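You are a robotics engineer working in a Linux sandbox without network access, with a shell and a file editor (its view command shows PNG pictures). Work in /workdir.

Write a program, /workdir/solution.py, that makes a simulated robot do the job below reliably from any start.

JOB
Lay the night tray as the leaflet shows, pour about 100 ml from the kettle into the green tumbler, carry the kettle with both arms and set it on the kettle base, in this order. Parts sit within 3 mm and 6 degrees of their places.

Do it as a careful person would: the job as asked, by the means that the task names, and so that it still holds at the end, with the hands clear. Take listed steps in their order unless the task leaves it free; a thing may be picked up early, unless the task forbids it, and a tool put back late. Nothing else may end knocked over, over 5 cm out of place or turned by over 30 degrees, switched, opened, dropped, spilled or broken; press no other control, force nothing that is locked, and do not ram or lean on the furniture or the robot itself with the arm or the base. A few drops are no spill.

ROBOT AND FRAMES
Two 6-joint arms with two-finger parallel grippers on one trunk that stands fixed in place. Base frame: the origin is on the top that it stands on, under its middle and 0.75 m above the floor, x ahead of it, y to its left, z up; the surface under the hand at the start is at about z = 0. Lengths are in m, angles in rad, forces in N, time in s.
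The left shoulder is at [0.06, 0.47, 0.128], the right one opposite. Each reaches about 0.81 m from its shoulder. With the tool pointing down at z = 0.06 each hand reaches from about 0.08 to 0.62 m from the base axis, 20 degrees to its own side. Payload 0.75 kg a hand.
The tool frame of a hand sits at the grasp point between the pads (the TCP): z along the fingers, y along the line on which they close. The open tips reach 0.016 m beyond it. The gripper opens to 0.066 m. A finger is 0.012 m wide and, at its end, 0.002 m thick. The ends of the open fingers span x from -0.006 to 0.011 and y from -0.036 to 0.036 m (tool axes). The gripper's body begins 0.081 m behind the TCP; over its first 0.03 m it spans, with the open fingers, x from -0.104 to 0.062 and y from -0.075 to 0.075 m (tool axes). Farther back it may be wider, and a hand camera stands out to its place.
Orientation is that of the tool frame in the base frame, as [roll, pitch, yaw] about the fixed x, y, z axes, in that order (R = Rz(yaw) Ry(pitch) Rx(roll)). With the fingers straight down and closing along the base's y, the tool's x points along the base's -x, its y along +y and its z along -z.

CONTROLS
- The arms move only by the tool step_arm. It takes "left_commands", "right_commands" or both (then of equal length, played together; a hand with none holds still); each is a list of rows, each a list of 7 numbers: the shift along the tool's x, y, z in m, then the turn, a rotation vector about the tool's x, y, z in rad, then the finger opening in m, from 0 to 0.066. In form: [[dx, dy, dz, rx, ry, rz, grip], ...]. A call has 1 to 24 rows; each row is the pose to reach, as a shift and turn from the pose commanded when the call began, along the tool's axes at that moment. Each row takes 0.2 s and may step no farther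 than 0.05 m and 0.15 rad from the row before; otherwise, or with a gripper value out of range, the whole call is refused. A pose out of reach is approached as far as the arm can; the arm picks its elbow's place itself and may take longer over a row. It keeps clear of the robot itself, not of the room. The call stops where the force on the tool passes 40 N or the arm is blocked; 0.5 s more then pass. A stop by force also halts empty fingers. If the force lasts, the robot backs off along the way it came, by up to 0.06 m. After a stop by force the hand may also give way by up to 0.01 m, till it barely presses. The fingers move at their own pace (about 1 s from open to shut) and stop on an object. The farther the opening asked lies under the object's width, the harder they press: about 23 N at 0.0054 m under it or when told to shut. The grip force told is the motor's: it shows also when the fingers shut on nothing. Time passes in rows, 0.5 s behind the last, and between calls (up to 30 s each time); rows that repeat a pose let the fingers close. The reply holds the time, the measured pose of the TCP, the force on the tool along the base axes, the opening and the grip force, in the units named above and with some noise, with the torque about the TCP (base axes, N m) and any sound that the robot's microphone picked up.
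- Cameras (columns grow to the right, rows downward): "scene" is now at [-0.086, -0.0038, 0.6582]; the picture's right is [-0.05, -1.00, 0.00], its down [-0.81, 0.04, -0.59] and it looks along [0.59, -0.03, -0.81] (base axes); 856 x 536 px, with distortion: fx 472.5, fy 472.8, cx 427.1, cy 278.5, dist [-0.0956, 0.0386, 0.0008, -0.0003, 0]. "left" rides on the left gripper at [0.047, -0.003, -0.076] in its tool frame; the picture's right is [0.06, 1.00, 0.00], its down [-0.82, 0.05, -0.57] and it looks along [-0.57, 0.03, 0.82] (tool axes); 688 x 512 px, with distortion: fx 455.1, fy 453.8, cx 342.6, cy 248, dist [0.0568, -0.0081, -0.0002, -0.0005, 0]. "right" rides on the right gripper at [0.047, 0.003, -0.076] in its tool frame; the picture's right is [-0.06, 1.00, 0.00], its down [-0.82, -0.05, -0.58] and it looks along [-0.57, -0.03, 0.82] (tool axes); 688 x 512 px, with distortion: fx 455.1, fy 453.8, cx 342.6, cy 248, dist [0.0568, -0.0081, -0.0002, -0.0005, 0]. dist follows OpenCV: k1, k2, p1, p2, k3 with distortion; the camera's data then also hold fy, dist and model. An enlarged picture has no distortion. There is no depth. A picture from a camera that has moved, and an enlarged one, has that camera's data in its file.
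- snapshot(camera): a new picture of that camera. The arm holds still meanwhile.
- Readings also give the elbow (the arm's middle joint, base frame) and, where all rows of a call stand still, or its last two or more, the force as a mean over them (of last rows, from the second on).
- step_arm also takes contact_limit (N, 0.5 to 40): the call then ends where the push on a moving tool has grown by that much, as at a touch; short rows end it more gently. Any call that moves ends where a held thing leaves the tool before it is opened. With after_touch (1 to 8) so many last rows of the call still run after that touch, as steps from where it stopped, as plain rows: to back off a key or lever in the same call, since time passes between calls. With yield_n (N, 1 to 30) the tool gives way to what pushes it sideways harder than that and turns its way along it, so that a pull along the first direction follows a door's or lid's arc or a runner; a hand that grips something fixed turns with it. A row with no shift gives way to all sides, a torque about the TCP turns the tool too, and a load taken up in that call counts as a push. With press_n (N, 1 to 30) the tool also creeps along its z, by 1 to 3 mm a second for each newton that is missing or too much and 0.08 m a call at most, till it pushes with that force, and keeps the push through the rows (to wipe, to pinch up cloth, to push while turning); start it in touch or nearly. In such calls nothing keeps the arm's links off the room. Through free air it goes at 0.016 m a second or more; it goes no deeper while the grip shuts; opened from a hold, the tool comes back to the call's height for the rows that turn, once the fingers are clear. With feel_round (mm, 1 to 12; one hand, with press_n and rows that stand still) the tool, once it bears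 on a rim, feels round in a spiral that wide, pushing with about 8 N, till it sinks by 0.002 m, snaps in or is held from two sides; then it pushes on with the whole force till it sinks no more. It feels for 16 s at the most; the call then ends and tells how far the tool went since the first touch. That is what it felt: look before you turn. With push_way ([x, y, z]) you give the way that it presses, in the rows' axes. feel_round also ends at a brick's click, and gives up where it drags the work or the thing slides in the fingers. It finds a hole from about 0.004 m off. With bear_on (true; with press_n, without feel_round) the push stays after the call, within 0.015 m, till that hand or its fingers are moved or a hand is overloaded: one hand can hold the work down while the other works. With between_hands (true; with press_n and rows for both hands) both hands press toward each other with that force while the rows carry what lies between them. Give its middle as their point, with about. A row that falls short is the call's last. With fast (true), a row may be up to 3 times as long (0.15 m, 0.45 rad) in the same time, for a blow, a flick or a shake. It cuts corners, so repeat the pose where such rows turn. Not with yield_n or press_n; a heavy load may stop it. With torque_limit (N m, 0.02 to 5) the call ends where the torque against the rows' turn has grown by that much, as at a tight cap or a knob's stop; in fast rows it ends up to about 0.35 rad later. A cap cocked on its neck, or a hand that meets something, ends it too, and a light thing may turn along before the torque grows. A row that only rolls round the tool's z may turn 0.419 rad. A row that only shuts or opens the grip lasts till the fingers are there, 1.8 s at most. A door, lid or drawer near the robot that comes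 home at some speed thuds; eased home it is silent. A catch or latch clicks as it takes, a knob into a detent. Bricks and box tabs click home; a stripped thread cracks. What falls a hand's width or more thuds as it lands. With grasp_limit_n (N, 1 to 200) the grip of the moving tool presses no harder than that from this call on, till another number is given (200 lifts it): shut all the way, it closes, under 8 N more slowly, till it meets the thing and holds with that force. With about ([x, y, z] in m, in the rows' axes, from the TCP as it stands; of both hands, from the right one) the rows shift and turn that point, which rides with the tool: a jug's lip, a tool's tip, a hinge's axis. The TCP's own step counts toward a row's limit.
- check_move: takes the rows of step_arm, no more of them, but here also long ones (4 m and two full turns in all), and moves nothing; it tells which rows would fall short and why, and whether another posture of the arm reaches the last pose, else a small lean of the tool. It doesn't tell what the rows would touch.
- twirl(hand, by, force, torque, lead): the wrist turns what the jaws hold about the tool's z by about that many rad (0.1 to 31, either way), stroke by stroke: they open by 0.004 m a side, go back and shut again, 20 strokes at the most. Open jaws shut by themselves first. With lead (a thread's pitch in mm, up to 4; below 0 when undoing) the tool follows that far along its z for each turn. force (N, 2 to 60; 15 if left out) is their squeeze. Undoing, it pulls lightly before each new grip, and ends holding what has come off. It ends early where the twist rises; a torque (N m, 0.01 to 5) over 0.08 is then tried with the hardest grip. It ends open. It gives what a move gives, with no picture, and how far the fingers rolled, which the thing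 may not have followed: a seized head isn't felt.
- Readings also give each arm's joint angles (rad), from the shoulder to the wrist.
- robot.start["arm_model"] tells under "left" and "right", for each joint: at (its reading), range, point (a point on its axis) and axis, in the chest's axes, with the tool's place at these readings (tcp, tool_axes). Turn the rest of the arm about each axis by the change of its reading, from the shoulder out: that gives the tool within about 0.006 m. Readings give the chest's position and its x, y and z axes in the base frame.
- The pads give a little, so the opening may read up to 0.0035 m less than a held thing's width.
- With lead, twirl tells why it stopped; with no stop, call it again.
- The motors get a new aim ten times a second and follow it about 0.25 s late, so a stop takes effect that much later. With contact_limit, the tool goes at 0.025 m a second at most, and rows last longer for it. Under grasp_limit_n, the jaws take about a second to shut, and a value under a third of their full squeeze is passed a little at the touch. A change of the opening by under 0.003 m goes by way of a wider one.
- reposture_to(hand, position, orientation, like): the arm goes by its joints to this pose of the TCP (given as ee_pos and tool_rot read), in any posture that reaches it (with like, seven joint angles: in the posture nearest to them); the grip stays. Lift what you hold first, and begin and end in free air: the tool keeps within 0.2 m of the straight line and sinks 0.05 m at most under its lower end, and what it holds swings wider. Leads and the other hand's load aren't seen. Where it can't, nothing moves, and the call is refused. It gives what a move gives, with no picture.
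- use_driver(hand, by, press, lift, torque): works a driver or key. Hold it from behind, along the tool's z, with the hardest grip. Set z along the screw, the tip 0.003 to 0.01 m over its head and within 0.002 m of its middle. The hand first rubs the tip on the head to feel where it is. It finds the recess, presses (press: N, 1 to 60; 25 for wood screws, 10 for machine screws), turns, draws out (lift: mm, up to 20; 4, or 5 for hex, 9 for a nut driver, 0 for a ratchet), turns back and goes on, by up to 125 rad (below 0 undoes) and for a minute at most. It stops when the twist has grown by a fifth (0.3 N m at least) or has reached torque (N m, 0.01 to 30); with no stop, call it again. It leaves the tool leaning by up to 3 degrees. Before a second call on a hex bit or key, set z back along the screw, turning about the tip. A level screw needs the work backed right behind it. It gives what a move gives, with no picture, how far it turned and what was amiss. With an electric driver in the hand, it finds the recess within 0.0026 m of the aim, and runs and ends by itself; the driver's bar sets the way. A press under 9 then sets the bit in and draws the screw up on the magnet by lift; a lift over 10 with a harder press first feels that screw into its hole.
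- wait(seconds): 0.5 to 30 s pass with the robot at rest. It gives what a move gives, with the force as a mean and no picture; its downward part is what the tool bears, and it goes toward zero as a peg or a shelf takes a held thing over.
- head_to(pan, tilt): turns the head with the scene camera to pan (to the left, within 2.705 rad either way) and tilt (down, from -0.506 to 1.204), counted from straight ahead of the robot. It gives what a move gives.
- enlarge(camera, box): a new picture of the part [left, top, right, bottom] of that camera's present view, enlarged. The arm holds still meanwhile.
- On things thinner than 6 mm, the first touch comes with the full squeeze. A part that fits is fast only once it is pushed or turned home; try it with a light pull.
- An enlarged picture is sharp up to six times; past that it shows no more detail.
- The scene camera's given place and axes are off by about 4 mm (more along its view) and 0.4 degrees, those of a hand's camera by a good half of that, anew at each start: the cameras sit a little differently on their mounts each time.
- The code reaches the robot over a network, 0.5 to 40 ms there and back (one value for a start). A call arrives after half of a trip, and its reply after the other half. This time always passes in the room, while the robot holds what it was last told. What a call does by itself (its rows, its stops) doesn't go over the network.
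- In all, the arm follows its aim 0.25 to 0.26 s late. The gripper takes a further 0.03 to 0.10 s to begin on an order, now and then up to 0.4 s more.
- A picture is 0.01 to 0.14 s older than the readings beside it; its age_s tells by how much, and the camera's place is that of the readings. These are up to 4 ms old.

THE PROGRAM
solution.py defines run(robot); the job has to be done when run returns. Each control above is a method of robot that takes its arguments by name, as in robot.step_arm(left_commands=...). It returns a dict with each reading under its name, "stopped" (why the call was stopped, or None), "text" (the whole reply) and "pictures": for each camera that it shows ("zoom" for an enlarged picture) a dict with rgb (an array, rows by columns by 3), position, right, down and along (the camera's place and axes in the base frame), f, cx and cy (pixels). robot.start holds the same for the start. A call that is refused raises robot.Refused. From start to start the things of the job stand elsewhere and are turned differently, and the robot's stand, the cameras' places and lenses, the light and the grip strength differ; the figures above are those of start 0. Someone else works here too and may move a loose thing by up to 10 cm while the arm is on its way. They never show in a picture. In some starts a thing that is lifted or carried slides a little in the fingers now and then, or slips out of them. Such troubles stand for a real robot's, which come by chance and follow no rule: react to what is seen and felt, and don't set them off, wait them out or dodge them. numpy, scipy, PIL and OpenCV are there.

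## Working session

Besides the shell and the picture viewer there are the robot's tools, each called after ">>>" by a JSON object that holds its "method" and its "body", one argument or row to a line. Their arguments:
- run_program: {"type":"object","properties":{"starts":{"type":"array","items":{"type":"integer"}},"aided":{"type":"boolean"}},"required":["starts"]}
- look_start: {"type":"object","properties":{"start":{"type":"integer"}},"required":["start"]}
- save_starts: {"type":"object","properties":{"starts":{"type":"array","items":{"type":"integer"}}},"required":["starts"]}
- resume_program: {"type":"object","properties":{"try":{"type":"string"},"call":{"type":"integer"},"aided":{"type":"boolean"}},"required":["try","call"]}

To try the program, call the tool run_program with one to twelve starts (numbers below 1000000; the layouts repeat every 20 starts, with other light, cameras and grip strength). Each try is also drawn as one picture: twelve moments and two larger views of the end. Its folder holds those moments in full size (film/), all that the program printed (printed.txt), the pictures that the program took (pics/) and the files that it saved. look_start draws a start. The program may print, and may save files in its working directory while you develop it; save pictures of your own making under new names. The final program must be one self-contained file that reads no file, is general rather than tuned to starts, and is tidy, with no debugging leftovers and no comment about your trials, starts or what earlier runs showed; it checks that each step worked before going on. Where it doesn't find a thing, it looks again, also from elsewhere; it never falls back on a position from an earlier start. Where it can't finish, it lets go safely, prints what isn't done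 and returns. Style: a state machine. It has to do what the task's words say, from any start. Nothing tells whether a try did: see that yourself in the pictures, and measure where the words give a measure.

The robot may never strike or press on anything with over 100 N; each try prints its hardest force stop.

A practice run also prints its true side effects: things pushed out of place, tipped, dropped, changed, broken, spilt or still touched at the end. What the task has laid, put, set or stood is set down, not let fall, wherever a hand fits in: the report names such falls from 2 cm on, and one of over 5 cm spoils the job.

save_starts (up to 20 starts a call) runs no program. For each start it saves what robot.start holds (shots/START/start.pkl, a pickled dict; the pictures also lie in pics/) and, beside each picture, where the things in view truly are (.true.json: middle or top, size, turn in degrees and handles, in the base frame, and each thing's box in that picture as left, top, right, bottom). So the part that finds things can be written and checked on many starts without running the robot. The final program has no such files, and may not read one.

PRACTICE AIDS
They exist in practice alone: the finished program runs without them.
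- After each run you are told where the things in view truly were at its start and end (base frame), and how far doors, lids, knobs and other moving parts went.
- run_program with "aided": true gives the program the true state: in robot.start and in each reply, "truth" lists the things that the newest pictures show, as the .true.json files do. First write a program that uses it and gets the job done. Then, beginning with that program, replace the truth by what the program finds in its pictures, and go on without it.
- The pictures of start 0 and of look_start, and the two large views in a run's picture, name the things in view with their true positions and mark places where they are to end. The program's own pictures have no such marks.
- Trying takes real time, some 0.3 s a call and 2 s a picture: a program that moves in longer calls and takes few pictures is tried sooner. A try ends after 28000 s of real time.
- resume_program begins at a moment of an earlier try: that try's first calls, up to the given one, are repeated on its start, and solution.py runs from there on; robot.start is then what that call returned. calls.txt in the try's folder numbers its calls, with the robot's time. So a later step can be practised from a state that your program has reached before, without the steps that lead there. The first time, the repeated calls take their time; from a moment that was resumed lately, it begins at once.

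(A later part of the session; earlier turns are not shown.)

```bash
cd /workdir && cat src/z_job.py
```

```text
# ---------------------------------------------------------------------------------- the job

class State(enum.Enum):
    """Each state is carried out by the method of Job that has its name."""
    BEGIN = enum.auto()
    LOOK = enum.auto()
    CALIBRATE = enum.auto()
    CHOOSE = enum.auto()
    REACH = enum.auto()
    GRASP = enum.auto()
    LIFT = enum.auto()
    CARRY = enum.auto()
    ALIGN = enum.auto()
    INSERT = enum.auto()
    SLOT = enum.auto()
    NUDGE = enum.auto()
    RELEASE = enum.auto()
    REACH_KETTLE = enum.auto()
    GRASP_KETTLE = enum.auto()
    BRING_KETTLE = enum.auto()
    TILT = enum.auto()
    FILL = enum.auto()
    MEASURE = enum.auto()
    RETURN_KETTLE = enum.auto()
    SET_DOWN = enum.auto()
    LET_GO = enum.auto()
    RECOVER = enum.auto()
    GIVE_UP = enum.auto()
    DONE = enum.auto()


MOST_VISITS = 10
SEATED_FIT, KETTLE_FIT = 0.34, 0.2
RISING_RATE, STOPPING_TIME = 0.0012, 1.2
CARD_LEEWAY = 0.0018


class Job:
    """The state machine: every state checks its own result and names the state that follows."""

    def __init__(self, robot):
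        self.rig = Rig(robot)
        self.things = make_things()
        self.leaflet, self.board, self.tray, self.kettle, *self.parts = self.things
        self.holder, self.card, self.tumbler = self.parts[0], self.parts[1], self.parts[4]
        self.eyes, self.planner = Eyes(self.rig, self.things), Planner(self.rig, self.things)
        self.view = self.part = self.move = self.hold = None
        self.laid, self.on_tray = [], []
        self.carrier = self.gauge = self.base = self.kettle_at_first = None
        self.is_carrying, self.level, self.dry_stage = False, NO_WATER, READY
        self.state = State.BEGIN

    def run(self):
        visits = collections.Counter()
        while self.state is not State.DONE:
            visits[self.state, len(self.laid)] += 1
            if visits[self.state, len(self.laid)] > MOST_VISITS:
                self.state = State.GIVE_UP
            try:
                self.state = getattr(self, self.state.name.lower())()
            except (Trouble, self.rig.robot.Refused) as trouble:
                print(f"{self.state.name.lower()}: {trouble}")
                self.state = State.DONE if self.state is State.GIVE_UP else State.RECOVER

    # ------------------------------------------------------------------ shared steps

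    def travel(self, arm, goal):
        if np.abs(goal - arm.aim).max() > 0.01:
            for q in self.planner.route(arm, goal, self.part if self.hold is not None else None):
                self.rig.swing({arm: q})
        self.follow_hand()

    def withdraw(self, arm, away):
        """Slides the hand away; at the edge of its reach, also toward its shoulder."""
        inward = unit((origin(arm.shoulder) - origin(arm.tool())) * [1, 1, 0])
        tools = shift(away + np.outer(mm(0, 10, 20, 40), inward)) @ arm.tool(arm.aim)
        self.rig.slide(arm, tools[(arm.solve(tools)[1] > -0.05).argmax()], 0.008)
        self.follow_hand()

    def park(self):
        for arm in self.rig.arms:
            self.travel(arm, parked(arm))

    def follow_hand(self):
        if self.hold is not None:
            self.part.pose = self.move.arm.tool() @ inverse(self.hold)

    def seat(self, part):
        return self.tray.pose @ part.place

    def seek(self, thing):
        """Finds a thing from the head, or else from the hands; gives the view that it was measured in."""
        found = self.eyes.find(thing, self.view) or self.eyes.find(thing, self.eyes.overview())
        for arm, (side, pitch) in itertools.product(self.rig.arms, ((0.15, 0), (0.15, 30), (0.38, 10))):
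            if not found and self.hold is None:
                self.travel(arm, hand_down(arm, 0.27, side, 0.34, pitch))
                found = self.eyes.find(thing, self.eyes.overview(arm))
                self.park()
        if not found:
            raise Trouble(f"the {thing.name} is nowhere to be seen")
        return found.views[0]

    def seek_tray(self):
        before = self.tray.pose
        try:
            view = self.seek(self.tray)
        finally:
            self.tray.pose = before if self.tray.pose is None else self.tray.pose
        for part in self.laid:
            part.pose = self.seat(part)
        return view

    def check_seats(self, view):
        """Strikes off the laid parts that do not sit right; gives those that the view has shown."""
        shown = []
        for part in list(self.laid):
            found = self.eyes.match_seated(part, self.seat(part), view)
            is_hidden = found.seen < 4 * part.shape.size or part is self.holder and self.card in self.laid
            if is_hidden or found.quality > SEATED_FIT:
                shown.append(part)
            if part is self.card and found.quality > SEATED_FIT:
                part.pose = found.pose
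            if part not in shown or abs(placed(inverse(self.seat(part)), origin(part.pose))[0]) > CARD_LEEWAY:
                self.laid.remove(part)
        return shown

    def two_views(self, radius):
        """Pictures of the held part from its hand and from the head."""
        from_hand = self.eyes.look(self.move.arm)
        self.follow_hand()
        from_head = self.eyes.zoom(self.view, self.part.middle(), radius)
        from_head.slack = 0.002
        return [from_hand, from_head]

    def check_hold(self, views):
        """Measures how the part lies in the hand; says whether it was seen there."""
        if not self.feels_part():
            raise Trouble(f"the {self.part.name} is not in the hand")
        arm, found = self.move.arm, self.eyes.match_held(self.part, self.move.arm, views)
        if found.quality > GOOD_FIT:
            self.part.pose, self.hold = found.pose, inverse(found.pose) @ arm.tool()
        return found.quality > GOOD_FIT

    def feels_part(self):
        width = self.part.width(self.move.grasp)
        return max(width - 0.007, 0.0003) < self.move.arm.width < width + 0.004

    # ------------------------------------------------------------------ looking round

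    def begin(self):
        for arm in self.rig.arms:
            self.rig.reposture(arm, parked(arm))
        self.rig.take(self.rig.robot.head_to(pan=0.0, tilt=0.95))
        self.view = self.eyes.overview()
        self.seek(self.tray)
        self.eyes.level_head(self.tray, self.view)
        return State.LOOK

    def look(self):
        """Makes sure of where everything is, and of which parts sit in their places."""
        self.park()
        self.view = self.eyes.overview()
        self.on_tray = self.check_seats(self.seek_tray())
        for thing in self.things:
            if thing is self.card and thing.pose is None:
                thing.pose = levelled(shift(-self.board.pose[2, 3] * Z) @ self.board.pose) @ RACK
            if thing not in [self.tray, *self.on_tray] and not self.eyes.confirm(thing, self.view):
                self.seek(thing)
        return State.CHOOSE if all(arm.is_calibrated for arm in self.rig.arms) else State.CALIBRATE

    def calibrate(self):
        """Learns where an arm truly is from pictures of the tray."""
        arm = next(arm for arm in self.rig.arms if not arm.is_calibrated)
        middle, sightings, miss = self.tray.middle(), [], 1.0
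        for q in viewpoints(arm, self.planner, middle):
            self.travel(arm, q)
            self.rig.wait(0.5)
            view = self.eyes.look(arm)
            found = self.eyes.match_from_afar(self.tray, view)
            if found.quality > GOOD_FIT + 0.1:
                sightings.append((arm.q, self.tray.pose @ inverse(found.pose) @ view.pose, found.information))
                miss = fit_errors(arm, sightings, middle)
        arm.is_calibrated = len(sightings) > 3 and miss < 0.003
        if not arm.is_calibrated:
            arm.errors = np.zeros(18)
        return State.LOOK

    # ------------------------------------------------------------------ laying the tray

    def choose(self):
        """Plans the move of the next part, or of one that is in its way."""
        waiting = [part for part in self.parts if part not in self.laid]
        if not waiting:
            return State.DONE if self.kettle_is_home() and self.is_poured() else State.REACH_KETTLE
        part = waiting[0]
        if part not in self.on_tray:
            self.seek(part)
        self.part, self.move = self.planner.next_move(part, self.seat(part), waiting[1:])
        if not self.move:
            raise Trouble(f"no way to take the {part.name}")
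        self.part.pose = self.move.start
        return State.REACH

    def reach(self):
        """Brings the open hand before the part, and measures the part from there."""
        arm, part = self.move.arm, self.part
        hover = part.pose @ self.move.grasp @ self.move.roll @ shift(-BACK_OFF * Z)
        arm.grip = part.opening(self.move.grasp)
        self.travel(arm, arm.solve(hover)[0])
        for _ in range(3):
            found = self.eyes.match_before_hand(part, self.eyes.look(arm), self.view)
            if found.quality < GOOD_FIT:
                return State.LOOK
            part.pose = found.pose
            if not is_near(found.pose, self.move.start, 0.018, 12 * DEG):
                return State.LOOK
            hover = part.pose @ self.move.grasp @ self.move.roll @ shift(-BACK_OFF * Z)
            if is_near(arm.tool(), hover, 0.006, 4 * DEG):
                break
            self.rig.slide(arm, hover)
        self.rig.settle(arm, hover @ shift(0.012 * Z), -0.012 * hover[:3, 2], 0.002)
        return State.GRASP

    def grasp(self):
        """Puts the fingers round the part, makes sure that it still is there, and closes them."""
        arm, part = self.move.arm, self.part
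        tool = part.pose @ self.move.grasp @ self.move.roll
        self.rig.settle(arm, tool, -0.01 * tool[:3, 2], 0.0015)
        found = self.eyes.match_resting(part, part.pose, self.eyes.look(arm), 0.002)
        if found.quality < 0.8 * GOOD_FIT:
            raise Trouble(f"the {part.name} is no longer between the fingers")
        self.rig.set_grip([arm], 0.0)
        if not self.feels_part():
            raise Trouble(f"the fingers missed the {part.name}")
        self.hold = self.move.grasp @ shift(origin(inverse(found.pose @ self.move.grasp) @ arm.tool()) * [1, 0, 1])
        return State.NUDGE if part is self.card and part in self.on_tray else State.LIFT

    def lift(self):
        self.withdraw(self.move.arm, LIFT * Z)
        self.check_hold(self.two_views(self.part.shape.size + 0.03))
        return State.CARRY

    def carry(self):
        """Takes the part to above where it goes, as it now lies in the hand."""
        arm, part = self.move.arm, self.part
        next_up = part is next(other for other in self.parts if other not in self.laid)
        move = self.planner.move(part, self.seat(part) if next_up else None, (arm, self.hold))
        if not move:
            raise Trouble(f"no way to set the {part.name} down")
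        self.move = move
        self.travel(arm, arm.solve(shift((LIFT + 0.005) * Z) @ move.goal @ self.hold)[0])
        return State.ALIGN

    def way_down(self, goal):
        """Tool poses that lead from above a part's goal down to it, by the way that the arm reaches best."""
        if not self.move.is_final or self.part is self.card:
            return shift(np.outer(mm(24 if self.move.is_final else 12, -3), Z)) @ goal @ self.hold
        ways = self.part.ways_in(goal) @ self.hold
        rooms = self.move.arm.solve(shift(0.012 * Z) @ ways[:, 0])[1]
        return ways[np.minimum(rooms, 0.15).argmax()]

    def measure_goal(self, views):
        """Where the part has to go, as this hand's camera sees it; None if the tray has been moved."""
        if not self.move.is_final:
            return self.move.goal
        found = self.eyes.match(self.tray, self.tray.pose, views, ([0.004, 0.004, 0.0015], [0.004, 0.004, 0.03]),
                                (0.006, 0.003, 0.002, 0.001))
        if found.quality < GOOD_FIT:
            return None
        found.anchor_views()
        return found.pose @ inverse(self.tray.pose) @ self.move.goal

    def align(self):
        """Measures part and tray in the same pictures, until the part hangs right over its place."""
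        arm = self.move.arm
        self.goal = self.move.goal
        for attempt in range(4):
            hover = self.way_down(self.goal)[0]
            self.rig.slide(arm, shift(0.012 * Z) @ hover)
            views = self.two_views(0.1)
            self.goal = self.measure_goal(views)
            if self.goal is None:
                self.withdraw(arm, 0.01 * Z)
                self.travel(arm, parked(arm))
                self.view = self.eyes.overview()
                self.seek_tray()
                return State.CARRY
            self.check_hold(views)
            if is_near(self.way_down(self.goal)[0], hover, 0.004, 3 * DEG):
                break
        return State.SLOT if self.part is self.card else State.INSERT

    def insert(self):
        """Lowers the part into its place, and checks that it went home."""
        arm = self.move.arm
        hover, *way = self.way_down(self.goal)
        self.rig.settle(arm, hover, 0.01 * Z)
        for tool in way:
            self.rig.slide(arm, tool, 0.003)
        is_home = origin(arm.tool())[2] < origin(self.goal @ self.hold)[2] + 0.0035
        views = self.two_views(0.1)
        goal = self.measure_goal(views)
        if self.check_hold(views) and goal is not None:
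            is_home = abs(self.part.pose[2, 3] - goal[2, 3]) < 0.004 and (is_home or is_near(self.part.pose, goal))
        if is_home:
            return State.RELEASE
        self.withdraw(arm, 0.025 * Z)
        return State.ALIGN

    def slot(self):
        """Lowers the card to the floor of its slot, and checks that it has not stopped on top of the holder."""
        arm = self.move.arm
        hover, home = self.way_down(self.goal)
        self.rig.settle(arm, hover, 0.01 * Z)
        self.rig.settle(arm, home, 0.012 * Z, 0.001)
        if arm.tool()[2, 3] < home[2, 3] + 0.013:
            return State.RELEASE
        self.withdraw(arm, 0.03 * Z)
        return State.ALIGN

    def nudge(self):
        """Moves the card along its slot by as much as the head saw it to be off."""
        arm, along = self.move.arm, self.move.goal[:3, 0]
        tool = shift(along * dot(along, origin(self.move.goal) - origin(self.move.start))) @ arm.tool()
        self.rig.slide(arm, shift(0.008 * Z) @ tool, 0.003)
        self.rig.settle(arm, tool, 0.008 * Z, 0.0007)
        return State.RELEASE

    def release(self):
        arm, part = self.move.arm, self.part
        self.rig.set_grip([arm], part.opening(self.move.grasp))
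        self.hold = None
        if self.move.is_final:
            self.laid.append(part)
        self.withdraw(arm, -BACK_OFF * arm.tool()[:3, 2])
        return State.LOOK

    # ------------------------------------------------------------------ the kettle

    def is_poured(self):
        return millilitres(self.level) > LEAST_ML

    def kettle_is_home(self):
        """Whether the kettle stands as it stood on its base, however it is turned."""
        view = self.seek(self.kettle)
        pose = self.eyes.match(self.kettle, self.kettle.pose, [view], (0.004, 0.03), (0.006, 0.003, 0.002, 0.001)).pose
        self.kettle_at_first = pose if self.kettle_at_first is None else self.kettle_at_first
        axis = mm(0, 0, 20), mm(0, 0, 190)
        return norm(placed(pose, axis) - placed(self.kettle_at_first, axis)).max() < 0.005

    def match_kettle(self, guess):
        """The kettle's fit in pictures from both hands and from the head."""
        self.kettle.pose = guess
        views = [self.eyes.look(arm) for arm in self.rig.arms]
        views.append(self.eyes.zoom(self.view, self.kettle.middle(), self.kettle.shape.size + 0.02))
        for view in views:
            view.slack = 0.002
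        return self.eyes.match(self.kettle, guess, views, (0.006, 0.05), (0.01, 0.006, 0.004, 0.003, 0.002))

    def check_carry(self):
        """Measures how the kettle hangs in the hands; gives how far its foot or spout was off."""
        if not self.carrier.holds():
            raise Trouble("a hand has lost the kettle")
        felt = self.carrier.felt()
        found = self.match_kettle(felt)
        if found.quality > KETTLE_FIT:
            self.kettle.pose = found.pose
            self.carrier.grips = inverse(found.pose) @ felt @ self.carrier.grips
        point = SPOUT if self.carrier.stage > LIFTED else mm(0, 0, 15)
        return norm((placed(self.kettle.pose, point) - placed(self.carrier.course.pose(self.carrier.stage), point))[:2])

    def reach_kettle(self):
        """Plans the pour, and puts the fingers of both hands round the handle."""
        solids = self.planner.obstacles(None, [self.kettle])
        self.carrier = Carrier(self.rig, *plan_pour(self.rig, self.kettle, self.tumbler, solids, origin(self.view.pose)))
        for arm, tool in zip(self.rig.arms, self.carrier.tools(ON_BASE)):
            arm.grip = OPEN
            self.travel(arm, arm.solve(tool @ shift(-0.045 * Z))[0])
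        found = self.match_kettle(self.kettle.pose)
        if found.quality < KETTLE_FIT or not is_near(found.pose, self.kettle.pose, 0.015, 8 * DEG):
            return State.LOOK
        self.kettle.pose = found.pose
        for k, arm in enumerate(self.rig.arms):
            tool = found.pose_in(k) @ self.carrier.grips[k]
            self.rig.settle(arm, tool @ shift(-0.033 * Z), -0.012 * tool[:3, 2], 0.003)
            self.rig.settle(arm, tool, -0.01 * tool[:3, 2], 0.0025)
        return State.GRASP_KETTLE

    def grasp_kettle(self):
        """Closes both hands, and lifts the kettle a little."""
        carrier = self.carrier
        self.rig.set_grip(self.rig.arms, 0.0)
        found = self.match_kettle(self.kettle.pose)
        if not carrier.holds() or found.quality < KETTLE_FIT:
            return State.LET_GO
        self.base = origin(found.pose) if self.base is None else self.base
        carrier.course = Course(shift(self.base) @ turning(found.pose), placed(self.tumbler.pose, RIM),
                                carrier.course.turn, self.planner.obstacles(None, [self.kettle]))
        carrier.grips[:, :3, 3] = placed(inverse(found.pose), [origin(arm.tool()) for arm in self.rig.arms])
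        carrier.offsets = -carrier.misses()
        self.is_carrying = True
        for stage, share in ((-9, 0.4), (-7.5, 0.8), (-5, 1), (-2, 1), (LIFTED, 1)):
            carrier.move(stage, share, 0.4)
        self.check_carry()
        if self.kettle.pose[2, 3] < self.base[2] + 0.012:
            raise Trouble("the kettle has not come off its base")
        return State.RETURN_KETTLE if self.is_poured() else State.BRING_KETTLE

    def sees_tumbler(self):
        found = self.eyes.confirm(self.tumbler, self.eyes.zoom(self.view, self.tumbler.middle(), 0.09))
        if found:
            self.tumbler.pose = found.pose
        return bool(found)

    def bring_kettle(self):
        """Carries the kettle until its spout is over the tumbler."""
        if not self.sees_tumbler():
            return State.RETURN_KETTLE
        self.carrier.travel(READY)
        for _ in range(3):
            if self.check_carry() < 0.006:
                return State.TILT if self.sees_tumbler() else State.RETURN_KETTLE
            self.carrier.move(READY)
        return State.RETURN_KETTLE

    def tilt_to(self, stage):
        if stage > LAST_POUR or not self.carrier.holds():
            raise Trouble("the kettle cannot be tilted farther")
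        self.carrier.travel(stage)
        self.kettle.pose = self.carrier.felt()

    def tilt(self):
        """Tilts step by step until water runs, and keeps the last picture from before that."""
        self.gauge = Gauge(self.eyes, self.view, self.tumbler, self.kettle, self.level)
        self.gauge.before, self.dry_stage = self.gauge.blueness(), self.carrier.stage
        while True:
            self.tilt_to(self.carrier.stage + np.interp(self.carrier.stage, [44, 66], [4, 1.7]))
            first = self.gauge.blueness()
            self.rig.wait(1.2)
            second = self.gauge.blueness()
            if self.gauge.shows_flow(first, second) or self.gauge.level(second) > max(0.025, self.level + 0.006):
                return State.FILL
            self.gauge.before, self.dry_stage = second, self.carrier.stage

    def fill(self):
        """Keeps a thin stream running until the level is right."""
        clock, level = self.rig.reply["clock"], self.gauge.level(self.gauge.blueness())
        rate = 0.001
        while millilitres(level + rate * STOPPING_TIME) < WANTED_ML:
            if rate < RISING_RATE:
                self.tilt_to(self.carrier.stage + 0.6)
            self.rig.wait(0.8)
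            (clock, level), (earlier, lower) = (self.rig.reply["clock"], self.gauge.level(self.gauge.blueness())), (clock, level)
            rate = np.clip((level - lower) / (clock - earlier), 0, 0.008)
            if self.carrier.stage > self.dry_stage + 6 and level < self.level + 0.005:
                break
        return State.MEASURE

    def measure(self):
        """Tilts back to where the kettle cast the same shadows as before the water ran, and reads the level."""
        highest = self.carrier.stage
        self.carrier.move(self.dry_stage)
        self.tilt_to(self.dry_stage)
        self.rig.wait(2)
        self.level = self.gauge.level(self.gauge.blueness())
        print(f"{millilitres(self.level):.0f} ml are in the tumbler")
        if self.is_poured():
            return State.RETURN_KETTLE
        self.tilt_to(max(self.dry_stage, highest - 4))
        return State.TILT

    def return_kettle(self):
        self.gauge = None
        self.carrier.travel(LIFTED)
        return State.SET_DOWN

    def lower_kettle(self):
        for stage, share, gain in ((-6, 1, 0.5), (-8.5, 1, 0.3), (-10.5, 0.7, 0), (-12, 0.3, 0), (-12.5, 0, 0)):
            self.carrier.move(stage, share, gain)

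    def set_down(self):
        """Centres the kettle over its base and lowers it until the base bears it."""
        carrier = self.carrier
        for _ in range(5):
            carrier.move(-3)
            if carrier.holds() and self.check_carry() < 0.0015:
                break
        self.lower_kettle()
        self.check_carry()
        if self.kettle.pose[2, 3] < self.base[2] + 0.004:
            return State.LET_GO
        carrier.travel(LIFTED)
        return State.SET_DOWN

    def let_go(self):
        self.is_carrying = False
        for arm in self.rig.arms:
            arm.load = np.zeros(3)
        self.rig.set_grip(self.rig.arms, OPEN)
        for arm in self.rig.arms:
            self.withdraw(arm, -0.045 * arm.tool()[:3, 2])
        self.carrier = None
        return State.LOOK

    # ------------------------------------------------------------------ when something went wrong

    def recover(self):
        """Gets the hand into free air; goes on with what it still holds, or looks anew."""
        if self.view is None or self.tray.pose is None:
            return State.BEGIN
        if self.is_carrying:
            self.carrier.find_stage()
            return State.MEASURE if self.gauge and self.carrier.stage > self.dry_stage else State.RETURN_KETTLE
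        if self.carrier:
            return State.LET_GO
        if self.move:
            arm = self.move.arm
            self.rig.wait(0.5)
            if self.hold is not None and self.feels_part():
                self.check_hold(self.two_views(self.part.shape.size + 0.03))
            else:
                self.hold = None
                self.rig.set_grip([arm], self.part.opening(self.move.grasp))
            if origin(arm.tool())[2] < 0.16:
                self.withdraw(arm, LIFT * Z if self.hold is not None else -BACK_OFF * arm.tool()[:3, 2])
            self.rig.reposture(arm, arm.aim)
        self.follow_hand()
        return State.LOOK if self.hold is None else State.CARRY

    def give_up(self):
        """Says what is not done, sets down what is held and takes the hands away."""
        steps = [f"laying the {part.name}" for part in self.parts if part not in self.laid]
        steps += [] if self.is_poured() else ["pouring 100 ml"]
        print("Not done:", ", ".join(steps + ["setting the kettle on its base"]))
        if self.is_carrying:
            self.carrier.find_stage()
            self.carrier.travel(-3)
            self.lower_kettle()
        if self.carrier:
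            self.let_go()
        if self.hold is not None:
            arm = self.move.arm
            self.move = self.move._replace(is_final=False)
            move = self.planner.move(self.part, None, (arm, self.hold))
            if move and self.part.can_stand:
                self.travel(arm, arm.solve(shift(LIFT * Z) @ move.goal @ self.hold)[0])
            with contextlib.suppress(Trouble):
                height = placed(self.part.pose, self.part.points)[:, 2].min()
                self.rig.slide(arm, shift(-height * Z) @ arm.tool(), 0.004, contact_limit=10)
            self.release()
        self.park()
        return State.DONE


def run(robot):
    Job(robot).run()
```

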